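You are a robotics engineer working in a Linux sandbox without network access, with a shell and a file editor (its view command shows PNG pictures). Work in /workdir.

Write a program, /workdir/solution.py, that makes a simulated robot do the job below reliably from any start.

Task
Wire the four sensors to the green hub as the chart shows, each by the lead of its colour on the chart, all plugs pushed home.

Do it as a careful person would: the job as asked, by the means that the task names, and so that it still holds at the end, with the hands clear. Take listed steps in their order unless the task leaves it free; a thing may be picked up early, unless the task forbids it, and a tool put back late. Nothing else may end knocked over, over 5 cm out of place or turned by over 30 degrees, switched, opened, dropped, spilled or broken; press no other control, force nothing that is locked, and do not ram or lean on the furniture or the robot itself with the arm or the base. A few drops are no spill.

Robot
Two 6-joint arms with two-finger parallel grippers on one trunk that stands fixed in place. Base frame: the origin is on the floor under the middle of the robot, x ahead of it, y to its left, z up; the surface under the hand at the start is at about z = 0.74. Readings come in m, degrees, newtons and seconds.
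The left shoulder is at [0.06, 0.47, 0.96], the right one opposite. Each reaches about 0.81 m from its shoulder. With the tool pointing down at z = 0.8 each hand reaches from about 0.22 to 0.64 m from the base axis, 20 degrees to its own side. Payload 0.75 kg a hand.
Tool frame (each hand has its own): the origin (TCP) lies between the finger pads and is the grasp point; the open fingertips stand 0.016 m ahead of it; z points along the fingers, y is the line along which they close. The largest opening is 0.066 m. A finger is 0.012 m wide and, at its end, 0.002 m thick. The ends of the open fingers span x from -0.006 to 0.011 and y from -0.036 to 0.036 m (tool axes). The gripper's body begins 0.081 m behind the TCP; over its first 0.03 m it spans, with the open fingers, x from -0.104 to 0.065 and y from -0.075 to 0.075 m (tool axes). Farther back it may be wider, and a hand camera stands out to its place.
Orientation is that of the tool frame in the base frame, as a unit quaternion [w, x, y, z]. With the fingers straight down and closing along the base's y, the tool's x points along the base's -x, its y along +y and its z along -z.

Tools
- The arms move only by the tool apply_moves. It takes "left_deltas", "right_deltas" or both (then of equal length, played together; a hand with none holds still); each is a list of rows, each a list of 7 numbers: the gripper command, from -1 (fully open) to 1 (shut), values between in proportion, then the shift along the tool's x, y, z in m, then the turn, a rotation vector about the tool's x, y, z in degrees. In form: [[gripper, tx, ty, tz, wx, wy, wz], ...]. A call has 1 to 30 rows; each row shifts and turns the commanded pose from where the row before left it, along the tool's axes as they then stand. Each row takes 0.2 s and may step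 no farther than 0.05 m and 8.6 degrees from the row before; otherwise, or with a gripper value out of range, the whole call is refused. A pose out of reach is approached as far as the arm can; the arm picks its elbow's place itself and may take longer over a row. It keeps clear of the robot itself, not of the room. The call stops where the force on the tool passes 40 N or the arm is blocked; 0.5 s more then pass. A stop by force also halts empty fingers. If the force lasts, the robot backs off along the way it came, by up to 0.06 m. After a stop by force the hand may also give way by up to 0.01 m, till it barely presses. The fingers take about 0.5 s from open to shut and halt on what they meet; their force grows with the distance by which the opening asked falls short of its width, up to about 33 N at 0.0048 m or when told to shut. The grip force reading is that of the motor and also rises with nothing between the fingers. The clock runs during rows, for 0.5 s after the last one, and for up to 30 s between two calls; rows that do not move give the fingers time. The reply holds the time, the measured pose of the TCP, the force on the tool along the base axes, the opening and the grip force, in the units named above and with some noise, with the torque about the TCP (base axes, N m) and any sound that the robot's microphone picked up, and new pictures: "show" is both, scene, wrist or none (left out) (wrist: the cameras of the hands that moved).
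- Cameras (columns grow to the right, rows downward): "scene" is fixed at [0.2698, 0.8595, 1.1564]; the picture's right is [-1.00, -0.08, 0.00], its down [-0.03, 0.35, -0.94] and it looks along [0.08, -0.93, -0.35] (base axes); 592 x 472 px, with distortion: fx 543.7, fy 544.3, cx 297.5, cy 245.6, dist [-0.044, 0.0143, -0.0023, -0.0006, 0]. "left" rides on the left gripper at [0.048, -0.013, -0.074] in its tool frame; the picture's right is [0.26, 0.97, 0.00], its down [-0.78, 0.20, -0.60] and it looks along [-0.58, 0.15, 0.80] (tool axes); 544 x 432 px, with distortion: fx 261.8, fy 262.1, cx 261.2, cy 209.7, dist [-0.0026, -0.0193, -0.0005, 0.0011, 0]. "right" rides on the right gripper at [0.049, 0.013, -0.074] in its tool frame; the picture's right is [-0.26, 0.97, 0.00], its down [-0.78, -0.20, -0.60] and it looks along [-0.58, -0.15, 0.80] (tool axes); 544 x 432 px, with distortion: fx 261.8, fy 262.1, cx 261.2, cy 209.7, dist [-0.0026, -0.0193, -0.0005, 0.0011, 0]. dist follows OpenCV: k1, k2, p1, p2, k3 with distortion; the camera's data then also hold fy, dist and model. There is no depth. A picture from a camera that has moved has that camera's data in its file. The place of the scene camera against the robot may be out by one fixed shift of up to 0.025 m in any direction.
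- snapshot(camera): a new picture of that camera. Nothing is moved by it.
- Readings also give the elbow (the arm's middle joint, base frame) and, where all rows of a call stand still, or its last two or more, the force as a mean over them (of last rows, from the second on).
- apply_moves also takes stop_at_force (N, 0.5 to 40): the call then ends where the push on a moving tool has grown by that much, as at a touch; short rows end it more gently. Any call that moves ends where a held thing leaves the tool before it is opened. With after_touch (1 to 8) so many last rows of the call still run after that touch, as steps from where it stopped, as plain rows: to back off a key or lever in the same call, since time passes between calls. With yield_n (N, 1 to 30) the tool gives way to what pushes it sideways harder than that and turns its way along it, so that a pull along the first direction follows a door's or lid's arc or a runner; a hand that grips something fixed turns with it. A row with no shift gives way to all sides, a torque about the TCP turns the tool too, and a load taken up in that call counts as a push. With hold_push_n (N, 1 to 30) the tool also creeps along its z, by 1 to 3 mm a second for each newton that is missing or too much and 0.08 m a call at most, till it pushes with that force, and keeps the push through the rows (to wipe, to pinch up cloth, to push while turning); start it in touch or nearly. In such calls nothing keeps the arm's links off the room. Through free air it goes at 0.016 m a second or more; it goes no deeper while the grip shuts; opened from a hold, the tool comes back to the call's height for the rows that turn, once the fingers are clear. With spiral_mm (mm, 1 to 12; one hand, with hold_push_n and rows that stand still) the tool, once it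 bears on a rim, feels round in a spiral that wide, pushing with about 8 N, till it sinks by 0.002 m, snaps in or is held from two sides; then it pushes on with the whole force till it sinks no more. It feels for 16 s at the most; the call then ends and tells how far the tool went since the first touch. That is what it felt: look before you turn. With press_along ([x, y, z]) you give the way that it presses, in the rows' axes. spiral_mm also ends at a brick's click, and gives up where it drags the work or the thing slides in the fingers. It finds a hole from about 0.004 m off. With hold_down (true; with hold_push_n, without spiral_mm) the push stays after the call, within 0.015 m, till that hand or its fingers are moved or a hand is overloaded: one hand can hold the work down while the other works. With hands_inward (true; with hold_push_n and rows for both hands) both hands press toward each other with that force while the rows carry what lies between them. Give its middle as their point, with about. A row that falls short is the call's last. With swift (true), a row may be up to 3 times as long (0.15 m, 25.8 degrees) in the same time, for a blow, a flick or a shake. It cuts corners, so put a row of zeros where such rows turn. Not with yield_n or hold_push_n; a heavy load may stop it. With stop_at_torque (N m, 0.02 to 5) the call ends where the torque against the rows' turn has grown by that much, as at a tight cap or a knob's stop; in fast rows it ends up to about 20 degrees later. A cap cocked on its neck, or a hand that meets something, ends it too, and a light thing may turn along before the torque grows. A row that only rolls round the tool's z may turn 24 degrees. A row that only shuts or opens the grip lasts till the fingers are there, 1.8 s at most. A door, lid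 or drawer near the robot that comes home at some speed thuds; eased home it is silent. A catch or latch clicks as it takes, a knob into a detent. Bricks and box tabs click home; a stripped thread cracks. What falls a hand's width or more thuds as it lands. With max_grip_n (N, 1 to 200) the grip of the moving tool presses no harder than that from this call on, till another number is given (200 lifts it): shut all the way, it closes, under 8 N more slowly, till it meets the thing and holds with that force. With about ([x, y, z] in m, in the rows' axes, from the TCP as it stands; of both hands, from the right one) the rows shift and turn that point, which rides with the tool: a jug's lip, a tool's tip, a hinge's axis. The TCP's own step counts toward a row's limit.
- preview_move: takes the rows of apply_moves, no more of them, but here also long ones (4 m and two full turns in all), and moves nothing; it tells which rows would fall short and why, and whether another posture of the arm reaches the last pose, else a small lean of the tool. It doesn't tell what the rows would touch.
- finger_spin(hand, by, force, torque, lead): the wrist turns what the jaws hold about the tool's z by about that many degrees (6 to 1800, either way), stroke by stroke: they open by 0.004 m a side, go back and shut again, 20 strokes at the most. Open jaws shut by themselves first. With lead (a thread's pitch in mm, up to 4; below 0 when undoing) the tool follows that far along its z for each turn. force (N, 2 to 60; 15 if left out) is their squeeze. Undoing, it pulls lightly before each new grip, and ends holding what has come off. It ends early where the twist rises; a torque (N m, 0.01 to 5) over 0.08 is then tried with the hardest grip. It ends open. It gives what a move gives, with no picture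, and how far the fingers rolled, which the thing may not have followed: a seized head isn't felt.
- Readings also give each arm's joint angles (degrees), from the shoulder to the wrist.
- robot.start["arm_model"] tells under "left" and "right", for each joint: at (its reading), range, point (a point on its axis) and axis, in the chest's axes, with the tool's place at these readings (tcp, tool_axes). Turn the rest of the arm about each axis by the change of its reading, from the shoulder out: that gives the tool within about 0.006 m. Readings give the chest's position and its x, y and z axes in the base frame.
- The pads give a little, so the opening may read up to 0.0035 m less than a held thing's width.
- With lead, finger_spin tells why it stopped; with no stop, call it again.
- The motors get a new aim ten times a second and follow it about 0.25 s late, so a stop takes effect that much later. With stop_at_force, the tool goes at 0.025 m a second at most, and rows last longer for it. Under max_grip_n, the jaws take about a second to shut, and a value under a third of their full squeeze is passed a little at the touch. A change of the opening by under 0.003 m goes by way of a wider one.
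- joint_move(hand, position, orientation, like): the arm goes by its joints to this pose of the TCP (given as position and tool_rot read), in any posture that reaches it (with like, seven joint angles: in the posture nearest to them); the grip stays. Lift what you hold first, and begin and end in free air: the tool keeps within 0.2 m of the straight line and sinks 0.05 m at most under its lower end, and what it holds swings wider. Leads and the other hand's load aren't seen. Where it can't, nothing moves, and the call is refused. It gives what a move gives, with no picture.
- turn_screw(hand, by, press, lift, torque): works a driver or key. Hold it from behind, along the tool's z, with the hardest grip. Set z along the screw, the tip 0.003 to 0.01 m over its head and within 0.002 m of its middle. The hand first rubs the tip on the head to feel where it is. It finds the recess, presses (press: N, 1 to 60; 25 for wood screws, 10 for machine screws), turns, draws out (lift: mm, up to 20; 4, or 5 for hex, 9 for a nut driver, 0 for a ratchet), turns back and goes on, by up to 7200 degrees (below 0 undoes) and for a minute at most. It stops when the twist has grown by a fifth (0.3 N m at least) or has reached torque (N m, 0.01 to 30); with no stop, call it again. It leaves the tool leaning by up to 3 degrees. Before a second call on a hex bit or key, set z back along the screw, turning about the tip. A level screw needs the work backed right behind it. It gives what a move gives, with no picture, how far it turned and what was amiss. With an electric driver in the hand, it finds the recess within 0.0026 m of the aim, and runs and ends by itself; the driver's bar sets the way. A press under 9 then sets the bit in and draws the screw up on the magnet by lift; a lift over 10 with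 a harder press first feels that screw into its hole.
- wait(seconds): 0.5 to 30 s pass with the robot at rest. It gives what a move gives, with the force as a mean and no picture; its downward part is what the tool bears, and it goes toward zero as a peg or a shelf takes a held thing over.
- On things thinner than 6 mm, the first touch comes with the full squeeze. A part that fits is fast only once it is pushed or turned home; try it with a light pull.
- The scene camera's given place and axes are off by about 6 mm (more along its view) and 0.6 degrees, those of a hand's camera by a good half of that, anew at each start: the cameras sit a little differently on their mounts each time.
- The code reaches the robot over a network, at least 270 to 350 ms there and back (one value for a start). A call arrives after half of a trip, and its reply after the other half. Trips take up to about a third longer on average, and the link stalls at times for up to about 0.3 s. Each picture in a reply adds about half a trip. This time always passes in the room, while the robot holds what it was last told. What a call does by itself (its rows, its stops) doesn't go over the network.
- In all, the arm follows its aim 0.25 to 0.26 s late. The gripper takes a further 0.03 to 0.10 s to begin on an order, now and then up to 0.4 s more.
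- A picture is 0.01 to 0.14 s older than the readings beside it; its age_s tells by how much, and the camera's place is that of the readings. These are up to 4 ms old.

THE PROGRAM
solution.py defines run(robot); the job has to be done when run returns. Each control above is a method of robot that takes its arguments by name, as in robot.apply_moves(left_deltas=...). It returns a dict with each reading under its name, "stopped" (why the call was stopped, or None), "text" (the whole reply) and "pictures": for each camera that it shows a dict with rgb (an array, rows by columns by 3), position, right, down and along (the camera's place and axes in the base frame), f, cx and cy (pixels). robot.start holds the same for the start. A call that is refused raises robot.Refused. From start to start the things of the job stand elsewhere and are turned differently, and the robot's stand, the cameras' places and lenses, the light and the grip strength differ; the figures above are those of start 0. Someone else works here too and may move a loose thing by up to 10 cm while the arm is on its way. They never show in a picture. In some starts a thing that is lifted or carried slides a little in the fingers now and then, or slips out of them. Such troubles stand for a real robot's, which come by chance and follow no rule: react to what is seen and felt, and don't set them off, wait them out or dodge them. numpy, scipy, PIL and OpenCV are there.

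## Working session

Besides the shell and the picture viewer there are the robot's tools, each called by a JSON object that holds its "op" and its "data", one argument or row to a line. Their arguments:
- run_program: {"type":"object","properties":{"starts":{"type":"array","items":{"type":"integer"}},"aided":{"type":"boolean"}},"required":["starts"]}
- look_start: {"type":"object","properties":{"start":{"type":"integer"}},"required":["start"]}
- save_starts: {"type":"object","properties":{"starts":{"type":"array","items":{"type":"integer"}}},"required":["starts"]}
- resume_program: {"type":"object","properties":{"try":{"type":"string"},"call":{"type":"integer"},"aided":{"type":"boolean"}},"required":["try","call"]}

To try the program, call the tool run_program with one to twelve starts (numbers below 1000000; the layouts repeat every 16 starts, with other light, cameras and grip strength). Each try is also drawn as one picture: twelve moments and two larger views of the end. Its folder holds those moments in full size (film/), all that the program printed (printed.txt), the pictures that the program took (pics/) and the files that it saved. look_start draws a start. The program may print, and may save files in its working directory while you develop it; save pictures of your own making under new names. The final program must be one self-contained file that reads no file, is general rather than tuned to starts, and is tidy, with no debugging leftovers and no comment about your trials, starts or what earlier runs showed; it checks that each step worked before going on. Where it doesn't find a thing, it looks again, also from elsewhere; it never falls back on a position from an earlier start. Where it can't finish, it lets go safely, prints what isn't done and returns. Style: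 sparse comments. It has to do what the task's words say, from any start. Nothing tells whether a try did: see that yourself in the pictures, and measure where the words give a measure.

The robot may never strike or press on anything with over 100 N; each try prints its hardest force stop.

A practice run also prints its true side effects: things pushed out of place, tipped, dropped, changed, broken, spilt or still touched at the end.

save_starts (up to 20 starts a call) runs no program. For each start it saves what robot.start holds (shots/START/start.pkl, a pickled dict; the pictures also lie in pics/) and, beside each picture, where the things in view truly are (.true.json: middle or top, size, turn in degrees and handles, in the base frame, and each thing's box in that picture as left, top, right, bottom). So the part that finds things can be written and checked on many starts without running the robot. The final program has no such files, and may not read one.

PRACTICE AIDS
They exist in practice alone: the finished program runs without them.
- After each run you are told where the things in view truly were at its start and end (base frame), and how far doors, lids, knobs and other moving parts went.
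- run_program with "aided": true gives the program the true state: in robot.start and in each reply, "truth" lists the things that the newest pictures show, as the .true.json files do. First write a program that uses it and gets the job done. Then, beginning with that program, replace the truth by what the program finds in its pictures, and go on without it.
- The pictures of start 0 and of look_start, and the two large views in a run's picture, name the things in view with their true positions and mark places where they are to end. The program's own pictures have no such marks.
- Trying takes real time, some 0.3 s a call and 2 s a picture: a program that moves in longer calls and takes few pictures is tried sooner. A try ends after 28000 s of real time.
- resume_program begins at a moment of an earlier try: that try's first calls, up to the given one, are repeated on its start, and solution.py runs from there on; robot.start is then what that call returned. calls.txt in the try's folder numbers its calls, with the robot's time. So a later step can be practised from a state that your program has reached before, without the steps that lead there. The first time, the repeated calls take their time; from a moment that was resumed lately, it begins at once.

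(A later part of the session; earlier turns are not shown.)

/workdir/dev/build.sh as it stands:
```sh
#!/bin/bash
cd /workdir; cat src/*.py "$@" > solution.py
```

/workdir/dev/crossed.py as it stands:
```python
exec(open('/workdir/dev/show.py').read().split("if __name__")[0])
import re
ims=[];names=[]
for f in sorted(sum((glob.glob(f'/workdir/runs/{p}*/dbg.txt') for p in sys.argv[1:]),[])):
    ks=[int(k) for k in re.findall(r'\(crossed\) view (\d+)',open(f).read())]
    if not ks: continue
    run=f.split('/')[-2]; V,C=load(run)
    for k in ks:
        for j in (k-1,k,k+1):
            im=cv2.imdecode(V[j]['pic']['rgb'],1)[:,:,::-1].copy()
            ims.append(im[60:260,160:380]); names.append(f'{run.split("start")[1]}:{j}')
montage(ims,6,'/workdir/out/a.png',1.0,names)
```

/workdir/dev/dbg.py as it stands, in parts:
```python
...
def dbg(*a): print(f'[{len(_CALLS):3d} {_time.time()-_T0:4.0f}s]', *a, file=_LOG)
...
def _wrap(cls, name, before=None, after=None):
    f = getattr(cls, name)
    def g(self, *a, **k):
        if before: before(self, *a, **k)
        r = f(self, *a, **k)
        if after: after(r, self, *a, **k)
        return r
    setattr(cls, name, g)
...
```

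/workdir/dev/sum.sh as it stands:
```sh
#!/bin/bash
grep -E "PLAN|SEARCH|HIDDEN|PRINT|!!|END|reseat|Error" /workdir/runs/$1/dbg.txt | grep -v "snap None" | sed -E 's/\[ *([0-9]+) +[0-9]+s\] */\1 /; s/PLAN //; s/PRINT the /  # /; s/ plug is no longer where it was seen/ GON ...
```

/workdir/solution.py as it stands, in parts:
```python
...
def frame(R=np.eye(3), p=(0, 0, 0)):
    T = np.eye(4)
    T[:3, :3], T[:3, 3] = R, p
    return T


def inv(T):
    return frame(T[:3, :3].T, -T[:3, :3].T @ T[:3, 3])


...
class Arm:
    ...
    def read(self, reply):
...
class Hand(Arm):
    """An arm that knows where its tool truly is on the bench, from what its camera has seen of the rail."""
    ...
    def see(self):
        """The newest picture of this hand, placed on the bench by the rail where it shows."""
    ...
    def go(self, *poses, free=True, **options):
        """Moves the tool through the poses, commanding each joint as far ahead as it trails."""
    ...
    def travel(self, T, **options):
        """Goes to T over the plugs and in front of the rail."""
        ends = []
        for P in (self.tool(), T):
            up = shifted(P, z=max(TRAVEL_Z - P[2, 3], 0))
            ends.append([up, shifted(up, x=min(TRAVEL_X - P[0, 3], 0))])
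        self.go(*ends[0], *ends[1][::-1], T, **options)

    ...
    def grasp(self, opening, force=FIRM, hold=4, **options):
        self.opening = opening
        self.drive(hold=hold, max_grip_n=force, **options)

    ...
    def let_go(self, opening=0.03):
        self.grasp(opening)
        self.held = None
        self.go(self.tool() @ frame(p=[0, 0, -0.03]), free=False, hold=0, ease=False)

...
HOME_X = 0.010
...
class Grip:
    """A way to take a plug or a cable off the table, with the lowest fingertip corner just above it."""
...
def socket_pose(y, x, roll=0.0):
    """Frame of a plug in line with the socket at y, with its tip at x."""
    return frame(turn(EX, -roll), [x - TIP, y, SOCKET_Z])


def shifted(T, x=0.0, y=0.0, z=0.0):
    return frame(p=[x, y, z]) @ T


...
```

{"op": "run_program", "data": {
  "starts": [85,86,90,91,92,95],
  "aided": true
}}

```text
start 85: the program ran to its end; ended at 884 s after 308 calls; force stops 0; side effects: none; picture: runs/035_start85/film.png
truly, at the start (base frame, m): pink lead middle [0.257, 0.22, 0.738]; pink plug middle [0.293, 0.088, 0.747], turned -153.0 degrees; pink plug middle [0.336, 0.11, 0.747], turned -153.0 degrees; teal lead middle [0.472, -0.337, 0.743]; teal plug middle [0.416, -0.213, 0.748], turned -164.0 degrees; teal plug middle [0.462, -0.2, 0.748], turned 16.0 degrees; yellow lead middle [0.375, 0.14, 0.743]; yellow plug middle [0.411, 0.008, 0.748], turned 33.0 degrees; yellow plug middle [0.454, 0.029, 0.748], turned 26.0 degrees; black lead middle [0.276, -0.269, 0.743]; black plug middle [0.28, -0.133, 0.748], turned -12.0 degrees; black plug middle [0.327, -0.143, 0.748], turned -5.0 degrees
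truly, at the end (base frame, m): pink lead middle [0.385, 0.077, 0.761]; pink plug middle [0.504, -0.039, 0.782], turned 91.0 degrees; pink plug middle [0.504, 0.195, 0.782], turned -90.0 degrees; teal lead middle [0.406, -0.01, 0.773]; teal plug middle [0.504, 0.095, 0.783], turned -87.0 degrees; teal plug middle [0.504, -0.122, 0.782], turned 92.0 degrees; yellow lead middle [0.383, -0.103, 0.762]; yellow plug middle [0.504, -0.215, 0.783], turned -29.0 degrees; yellow plug middle [0.504, 0.004, 0.782], turned 89.0 degrees; black lead middle [0.385, -0.197, 0.763]; black plug middle [0.504, -0.081, 0.782], turned 94.0 degrees; black plug middle [0.504, -0.315, 0.782], turned -122.0 degrees; address label middle [0.572, 0.49, 0.815], turned -90.0 degrees; trial cell middle [0.399, -0.604, 0.756], turned -90.0 degrees; brown mailer right inner wall middle [0.459, 0.591, 0.741], turned to -0.0 degrees (shut 90.0, open 0.0); trial cell middle [0.399, -0.646, 0.756], turned -90.0 degrees
truly, parts that move: sliding gripper head slides from 0 (shut) to 149 (open) mm: 0 at the start, 0 to 0 on the way, 0 at the end; brown mailer right inner wall turns from 90 (shut) to 0 (open) degrees: -0 at the start, -0 to -0 on the way, -0 at the end; brown mailer right front ear turns from 90 (shut) to 0 (open) degrees: -0 at the start, -0 to -0 on the way, -0 at the end; brown mailer right outer wall turns from 90 (shut) to 0 (open) degrees: -0 at the start, -0 to -0 on the way, -0 at the end
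the black plug is no longer where it was seen
All eight plugs are home.

start 86: the program ran to its end; ended at 980 s after 331 calls; force stops 0; side effects: none; picture: runs/035_start86/film.png
truly, at the start (base frame, m): pink lead middle [0.322, 0.168, 0.743]; pink plug middle [0.291, 0.035, 0.748], turned 177.0 degrees; pink plug middle [0.339, 0.033, 0.748], turned -1.0 degrees; teal lead middle [0.481, -0.26, 0.746]; teal plug middle [0.431, -0.137, 0.748], turned -163.0 degrees; teal plug middle [0.476, -0.122, 0.748], turned 18.0 degrees; yellow lead middle [0.466, 0.158, 0.743]; yellow plug middle [0.398, 0.043, 0.748], turned -24.0 degrees; yellow plug middle [0.441, 0.023, 0.748], turned -25.0 degrees; black lead middle [0.395, -0.291, 0.743]; black plug middle [0.306, -0.187, 0.748], turned -150.0 degrees; black plug middle [0.348, -0.163, 0.748], turned -151.0 degrees
truly, at the end (base frame, m): pink lead middle [0.385, 0.127, 0.761]; pink plug middle [0.504, 0.011, 0.782], turned 90.0 degrees; pink plug middle [0.504, 0.245, 0.782], turned -97.0 degrees; teal lead middle [0.413, 0.035, 0.781]; teal plug middle [0.504, 0.145, 0.782], turned -87.0 degrees; teal plug middle [0.504, -0.072, 0.782], turned 86.0 degrees; yellow lead middle [0.383, -0.059, 0.762]; yellow plug middle [0.504, -0.165, 0.781], turned -96.0 degrees; yellow plug middle [0.504, 0.053, 0.782], turned 92.0 degrees; black lead middle [0.385, -0.149, 0.763]; black plug middle [0.504, -0.031, 0.783], turned 109.0 degrees; black plug middle [0.504, -0.265, 0.782], turned -115.0 degrees; trial cell middle [0.399, -0.554, 0.756], turned -90.0 degrees; trial cell middle [0.399, -0.596, 0.756], turned -90.0 degrees; sliding gripper head middle [0.555, -0.568, 0.828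], slid to 0.0 (shut 0.0, open 0.149); round lot divider middle [0.399, -0.638, 0.756], turned -90.0 degrees
truly, parts that move: sliding gripper head slides from 0 (shut) to 149 (open) mm: 0 at the start, 0 to 0 on the way, 0 at the end; brown mailer right inner wall turns from 90 (shut) to 0 (open) degrees: -0 at the start, -0 to -0 on the way, -0 at the end
the black plug is no longer where it was seen
something is in the way of the right hand
All eight plugs are home.

start 90: the program ran to its end; ended at 914 s after 317 calls; force stops 0; side effects: none; picture: runs/035_start90/film.png
truly, at the start (base frame, m): pink lead middle [0.333, 0.222, 0.743]; pink plug middle [0.307, 0.088, 0.748], turned 179.0 degrees; pink plug middle [0.355, 0.087, 0.748], turned 1.0 degrees; teal lead middle [0.426, -0.108, 0.743]; teal plug middle [0.388, 0.023, 0.748], turned -172.0 degrees; teal plug middle [0.438, 0.029, 0.748], turned 3.0 degrees; yellow lead middle [0.422, 0.285, 0.743]; yellow plug middle [0.401, 0.15, 0.748], turned 8.0 degrees; yellow plug middle [0.449, 0.152, 0.748], turned 2.0 degrees; black lead middle [0.333, -0.133, 0.743]; black plug middle [0.284, -0.001, 0.748], turned -166.0 degrees; black plug middle [0.334, -0.001, 0.748], turned -169.0 degrees
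truly, at the end (base frame, m): pink lead middle [0.385, 0.178, 0.763]; pink plug middle [0.504, 0.061, 0.783], turned 16.0 degrees; pink plug middle [0.504, 0.295, 0.782], turned 74.0 degrees; teal lead middle [0.383, 0.085, 0.761]; teal plug middle [0.504, 0.195, 0.783], turned 98.0 degrees; teal plug middle [0.504, -0.023, 0.783], turned -92.0 degrees; yellow lead middle [0.383, -0.004, 0.762]; yellow plug middle [0.504, -0.115, 0.782], turned -88.0 degrees; yellow plug middle [0.504, 0.103, 0.782], turned -108.0 degrees; black lead middle [0.385, -0.098, 0.763]; black plug middle [0.504, 0.019, 0.783], turned 98.0 degrees; black plug middle [0.504, -0.215, 0.782], turned 98.0 degrees; trial cell middle [0.399, -0.504, 0.756], turned -90.0 degrees; trial cell middle [0.399, -0.546, 0.756], turned -90.0 degrees; round lot divider middle [0.399, -0.588, 0.756], turned -90.0 degrees; sliding gripper head middle [0.555, -0.518, 0.828], slid to 0.0 (shut 0.0, open 0.149)
truly, parts that move: sliding gripper head slides from 0 (shut) to 149 (open) mm: 0 at the start, 0 to 0 on the way, 0 at the end; brown mailer right inner wall turns from 90 (shut) to 0 (open) degrees: -0 at the start, -0 to -0 on the way, -0 at the end
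something is in the way of the left hand
All eight plugs are home.

start 91: the program ran to its end; ended at 1113 s after 373 calls; force stops 0; side effects: none; picture: runs/035_start91/film.png
truly, at the start (base frame, m): pink lead middle [0.375, 0.071, 0.744]; pink plug middle [0.295, -0.042, 0.748], turned 155.0 degrees; pink plug middle [0.34, -0.059, 0.747], turned 159.0 degrees; teal lead middle [0.403, -0.377, 0.743]; teal plug middle [0.404, -0.24, 0.748], turned 169.0 degrees; teal plug middle [0.451, -0.249, 0.748], turned -6.0 degrees; yellow lead middle [0.448, 0.144, 0.745]; yellow plug middle [0.438, 0.011, 0.747], turned 4.0 degrees; yellow plug middle [0.478, 0.01, 0.747], turned 4.0 degrees; black lead middle [0.413, -0.268, 0.744]; black plug middle [0.407, -0.155, 0.748], turned -156.0 degrees; black plug middle [0.451, -0.136, 0.748], turned -159.0 degrees
truly, at the end (base frame, m): pink lead middle [0.387, 0.025, 0.764]; pink plug middle [0.504, -0.089, 0.782], turned -83.0 degrees; pink plug middle [0.504, 0.145, 0.782], turned -91.0 degrees; teal lead middle [0.392, -0.082, 0.761]; teal plug middle [0.504, 0.045, 0.782], turned 90.0 degrees; teal plug middle [0.504, -0.173, 0.782], turned 93.0 degrees; yellow lead middle [0.385, -0.14, 0.761]; yellow plug middle [0.504, -0.047, 0.782], turned 88.0 degrees; black lead middle [0.398, -0.219, 0.763]; black plug middle [0.505, -0.131, 0.782], turned 103.0 degrees; black plug middle [0.505, -0.365, 0.782], turned 91.0 degrees; trial cell middle [0.399, -0.654, 0.756], turned -90.0 degrees; trial cell middle [0.399, -0.696, 0.756], turned -90.0 degrees; sliding gripper head middle [0.555, -0.668, 0.828], slid to 0.0 (shut 0.0, open 0.149); round lot divider middle [0.399, -0.738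, 0.756], turned -90.0 degrees
truly, parts that move: sliding gripper head slides from 0 (shut) to 149 (open) mm: 0 at the start, 0 to 0 on the way, 0 at the end; brown mailer right inner wall turns from 90 (shut) to 0 (open) degrees: -0 at the start, -0 to -0 on the way, -0 at the end; brown mailer right front ear turns from 90 (shut) to 0 (open) degrees: -0 at the start, -0 to -0 on the way, -0 at the end; brown mailer right outer wall turns from 90 (shut) to 0 (open) degrees: -0 at the start, -0 to -0 on the way, -0 at the end; brown mailer front wall turns from 90 (shut) to 0 (open) degrees: 0 at the start, 0 to 0 on the way, 0 at the end; brown mailer right back ear turns from 90 (shut) to 0 (open) degrees: 0 at the start, 0 to 0 on the way, 0 at the end
the pink plug is no longer where it was seen
the fingers did not close on the pink plug alone
All eight plugs are home.

start 92: the program ran to its end; ended at 900 s after 313 calls; force stops 0; side effects: none; picture: runs/035_start92/film.png
truly, at the start (base frame, m): pink lead middle [0.271, 0.283, 0.743]; pink plug middle [0.294, 0.148, 0.747], turned -160.0 degrees; pink plug middle [0.339, 0.165, 0.747], turned -160.0 degrees; teal lead middle [0.359, -0.193, 0.744]; teal plug middle [0.403, -0.063, 0.748], turned -25.0 degrees; teal plug middle [0.443, -0.086, 0.747], turned -29.0 degrees; yellow lead middle [0.462, 0.186, 0.743]; yellow plug middle [0.387, 0.074, 0.748], turned -26.0 degrees; yellow plug middle [0.43, 0.052, 0.748], turned -27.0 degrees; black lead middle [0.309, -0.205, 0.744]; black plug middle [0.278, -0.07, 0.748], turned -178.0 degrees; black plug middle [0.322, -0.072, 0.748], turned -176.0 degrees
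truly, at the end (base frame, m): pink lead middle [0.385, 0.127, 0.761]; pink plug middle [0.504, 0.011, 0.782], turned -91.0 degrees; teal lead middle [0.415, -0.004, 0.772]; teal plug middle [0.504, 0.144, 0.782], turned 94.0 degrees; teal plug middle [0.504, -0.073, 0.782], turned 122.0 degrees; yellow lead middle [0.391, -0.07, 0.774]; yellow plug middle [0.504, -0.165, 0.782], turned -85.0 degrees; yellow plug middle [0.504, 0.053, 0.782], turned 91.0 degrees; black lead middle [0.387, -0.134, 0.765]; black plug middle [0.504, -0.031, 0.783], turned 101.0 degrees; black plug middle [0.504, -0.265, 0.782], turned 97.0 degrees; trial cell middle [0.399, -0.554, 0.756], turned -90.0 degrees; trial cell middle [0.399, -0.596, 0.756], turned -90.0 degrees; sliding gripper head middle [0.555, -0.568, 0.828], slid to 0.0 (shut 0.0, open 0.149); round lot divider middle [0.399, -0.638, 0.756], turned -90.0 degrees; trial cell middle [0.399, -0.68, 0.756], turned -90.0 degrees
truly, parts that move: sliding gripper head slides from 0 (shut) to 149 (open) mm: 0 at the start, 0 to 0 on the way, 0 at the end; brown mailer right inner wall turns from 90 (shut) to 0 (open) degrees: -0 at the start, -0 to -0 on the way, -0 at the end; brown mailer right front ear turns from 90 (shut) to 0 (open) degrees: -0 at the start, -0 to -0 on the way, -0 at the end
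the black plug is no longer where it was seen
All eight plugs are home.

start 95: the program ran to its end; ended at 1042 s after 369 calls; force stops 0; side effects: none; picture: runs/035_start95/film.png
truly, at the start (base frame, m): pink lead middle [0.346, 0.176, 0.745]; pink plug middle [0.308, 0.045, 0.748], turned 167.0 degrees; pink plug middle [0.331, 0.046, 0.747], turned 164.0 degrees; teal lead middle [0.474, -0.175, 0.743]; teal plug middle [0.408, -0.062, 0.748], turned -149.0 degrees; teal plug middle [0.449, -0.038, 0.748], turned 31.0 degrees; yellow lead middle [0.377, 0.181, 0.744]; yellow plug middle [0.443, 0.061, 0.748], turned -141.0 degrees; yellow plug middle [0.455, 0.076, 0.748], turned 25.0 degrees; black lead middle [0.279, -0.218, 0.743]; black plug middle [0.298, -0.083, 0.748], turned -18.0 degrees; black plug middle [0.344, -0.097, 0.748], turned -15.0 degrees
truly, at the end (base frame, m): pink lead middle [0.386, 0.117, 0.761]; pink plug middle [0.504, 0.012, 0.782], turned 86.0 degrees; pink plug middle [0.504, 0.245, 0.782], turned -91.0 degrees; teal lead middle [0.396, 0.042, 0.765]; teal plug middle [0.504, 0.145, 0.782], turned -91.0 degrees; teal plug middle [0.504, -0.074, 0.782], turned 93.0 degrees; yellow lead middle [0.396, -0.033, 0.765]; yellow plug middle [0.504, -0.164, 0.782], turned -92.0 degrees; yellow plug middle [0.504, 0.053, 0.782], turned 90.0 degrees; black lead middle [0.385, -0.148, 0.763]; black plug middle [0.504, -0.031, 0.783], turned 105.0 degrees; black plug middle [0.504, -0.265, 0.782], turned 85.0 degrees; trial cell middle [0.399, -0.554, 0.756], turned -90.0 degrees; trial cell middle [0.399, -0.596, 0.756], turned -90.0 degrees; sliding gripper head middle [0.555, -0.568, 0.828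], slid to 0.0 (shut 0.0, open 0.149); round lot divider middle [0.399, -0.638, 0.756], turned -90.0 degrees
truly, parts that move: sliding gripper head slides from 0 (shut) to 149 (open) mm: 0 at the start, 0 to 0 on the way, 0 at the end; brown mailer right inner wall turns from 90 (shut) to 0 (open) degrees: -0 at the start, -0 to -0 on the way, -0 at the end; brown mailer right outer wall turns from 90 (shut) to 0 (open) degrees: -0 at the start, -0 to -0 on the way, -0 at the end; brown mailer right front ear turns from 90 (shut) to 0 (open) degrees: -0 at the start, -0 to -0 on the way, -0 at the end
a cable lies across the yellow plug
the pink plug is no longer where it was seen
All eight plugs are home.
```

```bash
cd /workdir && for s in 86 90; do echo == $s; grep -B7 -A1 "in the way" runs/035_start$s/dbg.txt | grep -v plugs | sed -E 's/\[ *([0-9]+) +[0-9]+s\] */\1 /; s/  +/ /g' | cut -c1-125; grep -A400 "in the way" runs/035_start$s/dbg.txt | grep PLAN | head -2 | cut -c1-90; done; grep -H "crossed" runs/035_*/dbg.txt | sed 's/runs.//; s/.dbg.txt//'; python3 dev/crossed.py 035
```

```text
== 86
271 grasp (0.002, 8) w 2.1 gf 0.1
272 go [-145.9 -33.2 40.3] [67.3 26. -0. ] err [-0.3 1.4 0.8] [-0.4 0.1 -0.2] F [ -7.5 -10.1 4.3] w 2.1
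273 grasp (0.028,) w 28.1 gf 0.0
273 view 97 right edges 42 corr [0.1 0.4 0.3]
274 go [-143.7 -28.9 30.3] [67.4 26. -0. ] err [0.4 0.4 2.5] [-0. 0.2 -0.1] F [-6.6 -9.5 6.9] w 27.6
275 go [-141.6 -23.9 19.3] [67.4 26. -0. ] err [4.4 3.2 8.9] [ 0.4 -1.1 -0.1] F [-7.1 -9.4 12.8] w 27.2
275 PRINT something is in the way of the right hand
275 recover
[278  682s] PLAN tug r black -138,-17 h67 f1 y-21 
[290  709s] PLAN connect r black -99,-76 h61 f0 y-21 p26 r0 a0 o28
== 90
220 grasp (0.002, 8) w 2.2 gf 0.0
221 go [-232.4 6.6 39.9] [-91.6 18. -0. ] err [ 0.1 -0.6 0.8] [-0.1 -0.1 -0.1] F [-6.7 11.3 4.1] w 2.2
222 grasp (0.028,) w 28.0 gf 0.0
222 view 75 left edges False corr [ 0.3 0.5 -0.1]
223 go [-233. 3.7 29.9] [-91.6 18. -0. ] err [ 2.3 0.4 -0.1] [-0.7 -0.2 -0.3] F [-6.9 11.8 5.6] w 28.0
224 go [-233.1 0.1 18.9] [-91.6 18. -0. ] err [ 6.1 -2.6 10. ] [-0.9 -1.1 0.2] F [-4.3 12.3 13.2] w 28.5
224 PRINT something is in the way of the left hand
224 recover
[227  552s] PLAN tug r black -219,-49 h79 f0 y-21 
[246  591s] PLAN connect r black -214,-101 h86 f0 y-21 p26 r0 a0 o28
035_start90:[147  407s] PRINT (crossed) view 56 3 [-41.   2.  15.]
035_start90:[193  494s] PRINT (crossed) view 68 3 [-38.  16.  15.]
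035_start90:[254  601s] PRINT (crossed) view 87 3 [ -3. -41.  15.]
035_start91:[181  522s] PRINT (crossed) view 66 3 [-33. -24.  15.]
035_start95:[202  556s] PRINT (crossed) view 73 2 [ 0.  0. 50.]
035_start95:[310  781s] PRINT (crossed) view 103 3 [-3. 41. 15.]
```

View /workdir/out/a.png

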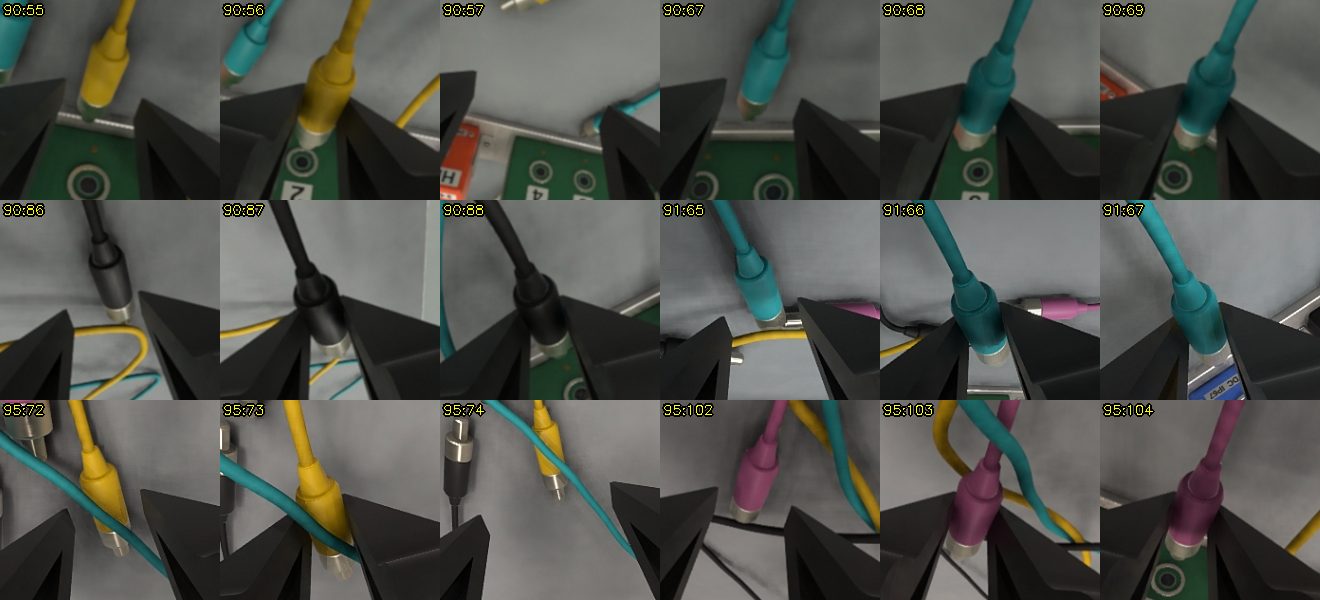

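```bash
cd /workdir && cat > dev/yank.py <<'E'

# ---- fault injection: a checked plug is pulled out just before the last parking
_JOB, _YANKED = [], []
_wrap(Job, 'wire', before=lambda j: _JOB.append(j))
_park = Hand.park
def _yank(hand):
    if _JOB and len(_JOB[0].checked) == 8 and not _YANKED:
        _YANKED.append(1); job = _JOB[0]
        y = 0.155 * hand.sign; held = Grip(18, 0).held
        T = socket_pose(y, HOME_X, 0) @ inv(held)
        hand.opening = 0.026
        hand.travel(T @ frame(p=[0, 0, -0.035]), show='wrist'); hand.see()
        for back in (0.018, 0.008, 0): hand.go(T @ frame(p=[0, 0, -back]), free=back > 0)
        hand.grasp(0); dbg('PRINT (yank)')
        try: hand.go(shifted(T, x=-0.07), free=False)
        except Trouble: pass
        hand.let_go()
    _park(hand)
Hand.park = _yank
E
dev/build.sh dev/dbg.py dev/yank.py && python3 -c "import ast;ast.parse(open('solution.py').read())"
```

```text
(no output)
```

{"op": "run_program", "data": {
  "starts": [97,98],
  "aided": true
}}

```text
start 97: the program ran to its end; ended at 1249 s after 439 calls; force stops 1, the hardest at 40 N; side effects: none; picture: runs/036_start97/film.png
truly, at the start (base frame, m): pink lead middle [0.302, 0.199, 0.743]; pink plug middle [0.303, 0.062, 0.748], turned -170.0 degrees; pink plug middle [0.35, 0.071, 0.748], turned 13.0 degrees; teal lead middle [0.463, -0.201, 0.743]; teal plug middle [0.396, -0.083, 0.748], turned -159.0 degrees; teal plug middle [0.44, -0.066, 0.748], turned 22.0 degrees; yellow lead middle [0.401, 0.147, 0.743]; yellow plug middle [0.408, 0.011, 0.748], turned 20.0 degrees; yellow plug middle [0.455, 0.022, 0.748], turned 14.0 degrees; black lead middle [0.288, -0.264, 0.743]; black plug middle [0.295, -0.128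, 0.748], turned 166.0 degrees; black plug middle [0.342, -0.139, 0.748], turned 165.0 degrees
truly, at the end (base frame, m): pink lead middle [0.418, 0.095, 0.767]; pink plug middle [0.504, -0.038, 0.781], turned -94.0 degrees; pink plug middle [0.504, 0.195, 0.782], turned 95.0 degrees; teal lead middle [0.383, -0.015, 0.76]; teal plug middle [0.504, 0.094, 0.782], turned -79.0 degrees; teal plug middle [0.504, -0.123, 0.782], turned -95.0 degrees; yellow lead middle [0.383, -0.104, 0.763]; yellow plug middle [0.504, -0.215, 0.783], turned -23.0 degrees; yellow plug middle [0.504, 0.003, 0.783], turned 85.0 degrees; black lead middle [0.385, -0.198, 0.763]; black plug middle [0.504, -0.081, 0.783], turned 108.0 degrees; black plug middle [0.504, -0.315, 0.782], turned -105.0 degrees; trial cell middle [0.399, -0.604, 0.756], turned -90.0 degrees; address label middle [0.572, 0.49, 0.815], turned -90.0 degrees; trial cell middle [0.399, -0.646, 0.756], turned -90.0 degrees; sliding gripper head middle [0.555, -0.618, 0.828], slid to 0.0 (shut 0.0, open 0.149)
truly, parts that move: sliding gripper head slides from 0 (shut) to 149 (open) mm: 0 at the start, 0 to 0 on the way, 0 at the end; brown mailer right inner wall turns from 90 (shut) to 0 (open) degrees: -0 at the start, -0 to -0 on the way, -0 at the end; brown mailer right outer wall turns from 90 (shut) to 0 (open) degrees: -0 at the start, -0 to -0 on the way, -0 at the end; brown mailer right front ear turns from 90 (shut) to 0 (open) degrees: -0 at the start, -0 to -0 on the way, -0 at the end; brown mailer right wall top turns from 90 (shut) to 0 (open) degrees: -0 at the start, -0 to -0 on the way, -0 at the end
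the black plug is no longer where it was seen
the yellow cable cannot be gripped
the yellow plug is no longer where it was seen
the fingers do not hold the yellow cable alone
the fingers do not hold the yellow cable alone
the yellow plug is not in its socket
All eight plugs are home.

start 98: the program ran to its end; ended at 1295 s after 464 calls; force stops 0; side effects: none; picture: runs/036_start98/film.png
truly, at the start (base frame, m): pink lead middle [0.356, 0.376, 0.743]; pink plug middle [0.318, 0.245, 0.748], turned 173.0 degrees; pink plug middle [0.366, 0.24, 0.748], turned 11.0 degrees; teal lead middle [0.426, -0.122, 0.743]; teal plug middle [0.42, 0.015, 0.748], turned 170.0 degrees; teal plug middle [0.468, 0.006, 0.748], turned -9.0 degrees; yellow lead middle [0.406, 0.265, 0.743]; yellow plug middle [0.406, 0.125, 0.748], turned 26.0 degrees; yellow plug middle [0.45, 0.146, 0.748], turned 26.0 degrees; black lead middle [0.337, -0.115, 0.743]; black plug middle [0.293, 0.013, 0.748], turned -170.0 degrees; black plug middle [0.34, 0.023, 0.748], turned 11.0 degrees; address label middle [0.572, 0.64, 0.815], turned -90.0 degrees; wiring chart middle [0.789, 0.084, 0.873], turned -85.0 degrees
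truly, at the end (base frame, m): pink lead middle [0.385, 0.227, 0.762]; pink plug middle [0.504, 0.111, 0.782], turned -91.0 degrees; pink plug middle [0.504, 0.345, 0.782], turned 91.0 degrees; teal lead middle [0.383, 0.137, 0.76]; teal plug middle [0.504, 0.244, 0.782], turned 90.0 degrees; teal plug middle [0.504, 0.027, 0.782], turned -91.0 degrees; yellow lead middle [0.384, 0.054, 0.759]; yellow plug middle [0.504, -0.065, 0.782], turned 84.0 degrees; yellow plug middle [0.504, 0.153, 0.782], turned 94.0 degrees; black lead middle [0.403, -0.051, 0.765]; black plug middle [0.504, -0.165, 0.782], turned 75.0 degrees; black plug middle [0.504, 0.069, 0.783], turned 110.0 degrees; trial cell middle [0.399, -0.454, 0.756], turned -90.0 degrees; trial cell middle [0.399, -0.496, 0.756], turned -90.0 degrees; round lot divider middle [0.399, -0.538, 0.756], turned -90.0 degrees; sliding gripper head middle [0.555, -0.468, 0.828], slid to 0.0 (shut 0.0, open 0.149)
truly, parts that move: sliding gripper head slides from 0 (shut) to 149 (open) mm: 0 at the start, 0 to 0 on the way, 0 at the end
the yellow plug is no longer where it was seen
the fingers did not close on the yellow plug alone
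the fingers did not close on the yellow plug alone
the black plug is no longer where it was seen
the yellow plug is not in its socket
All eight plugs are home.
```

```bash
cd /workdir && for s in 97 98; do echo == $s; dev/sum.sh 036_start$s | sed -n '/yank/,$p'; done
```

```text
== 97
368 PRINT (yank)
369 !! pop None
377   # yellow plug is not in its socket
387 SEARCH yellow 0
393 SEARCH yellow 1
397 connect r yellow -84,-160 h-46 f0 y-155 p18 r0 a0 o28
439 PRINT All eight plugs are home.
439 END
== 98
404 PRINT (yank)
405 !! pop None
413   # yellow plug is not in its socket
422 connect r yellow -59,-153 h-31 f0 y-155 p26 r0 a0 o28
464 PRINT All eight plugs are home.
464 END
```

```bash
cd /workdir && dev/build.sh && cp solution.py /tmp/final_v4.py && md5sum solution.py && diff /tmp/final_v3.py solution.py | grep '^>' | cut -c1-135; awk 'length>125' solution.py | wc -l; grep -c "dbg\|truth\|open(\|_yank" solution.py
```

```text
5c09a9a77c9e35d907efb4033d986988  solution.py
> # Points on top of the body and of the pin.
> BODY_TOP, PIN_TOP = (list(product(np.linspace(x0, x1, 12), np.linspace(-y, y, 7), [0.003]))
>                      for x0, x1, y in ((-0.006, 0.011, 0.005), (0.016, 0.033, 0.002)))
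> def overlaid(view, colour, P):
>     """The share of these points on a plug that the cables of other leads hide."""
>     return sample(np.max(masks, 0), view.project(P)).mean()
>     def way_up(self, hand, lying, T, crossed):
>         """Poses that lift a plug gripped at T. With a cable across its pin it is first drawn back, nose down."""
>         def moved(back, up, dip=0):
>             return lying @ frame(turn(EY, dip), [-back, 0, up]) @ inv(lying) @ T
> 
>         def raised(P):
>             return shifted(P, x=min(-0.055 - P[0, 3], 0), z=0.05)
> 
>         for back, dip in product((0.045, 0.03), (20, 0)) if crossed else ():
>             way = [moved(0.004, 0.004), moved(back, 0.005 + dip / 2000, dip), raised(moved(back, 0))]
>             if self.strain(hand, way, hand.width) < np.inf:
>                 return way
>         return [shifted(hand.tool(), z=0.015), raised(T)]
> 
>         for P in (above(T, 0.011), T):
>             hand.go(P, free=P is not T)
>             if np.linalg.norm(gap(P, hand.tool())[:3]) > 0.01:
>                 raise Trouble(f'something is in the way of the {hand.side} hand')
>         crossed = overlaid(view, colour, apply(move.plug.T, PIN_TOP)) > 0.08
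>         hand.go(*self.planner.way_up(hand, level(move.plug.T), T, crossed), show='wrist')
>         if overlaid(view, colour, apply(hand.tool() @ hand.held, BODY_TOP)) > 0.06:
>         if hand.reply.get('stopped'):
>             self.checked = set()
>     def pops(self):
>         return sum(hand.sounds['pop'] for hand in self.hands)
> 
>         pops, doubt = 0, False
>             if self.pops() > pops:
>                 pops, doubt, self.checked = self.pops(), True, set()
>             doubt &= bool(unchecked)
>             ending = rounds_left < 20 or not (lost or self.bench.plugs())
>                 if unchecked and (doubt or ending):
>                 elif ending:
>                     self.active.park()
>                     if self.pops() == pops:
>                         return
0
0
```

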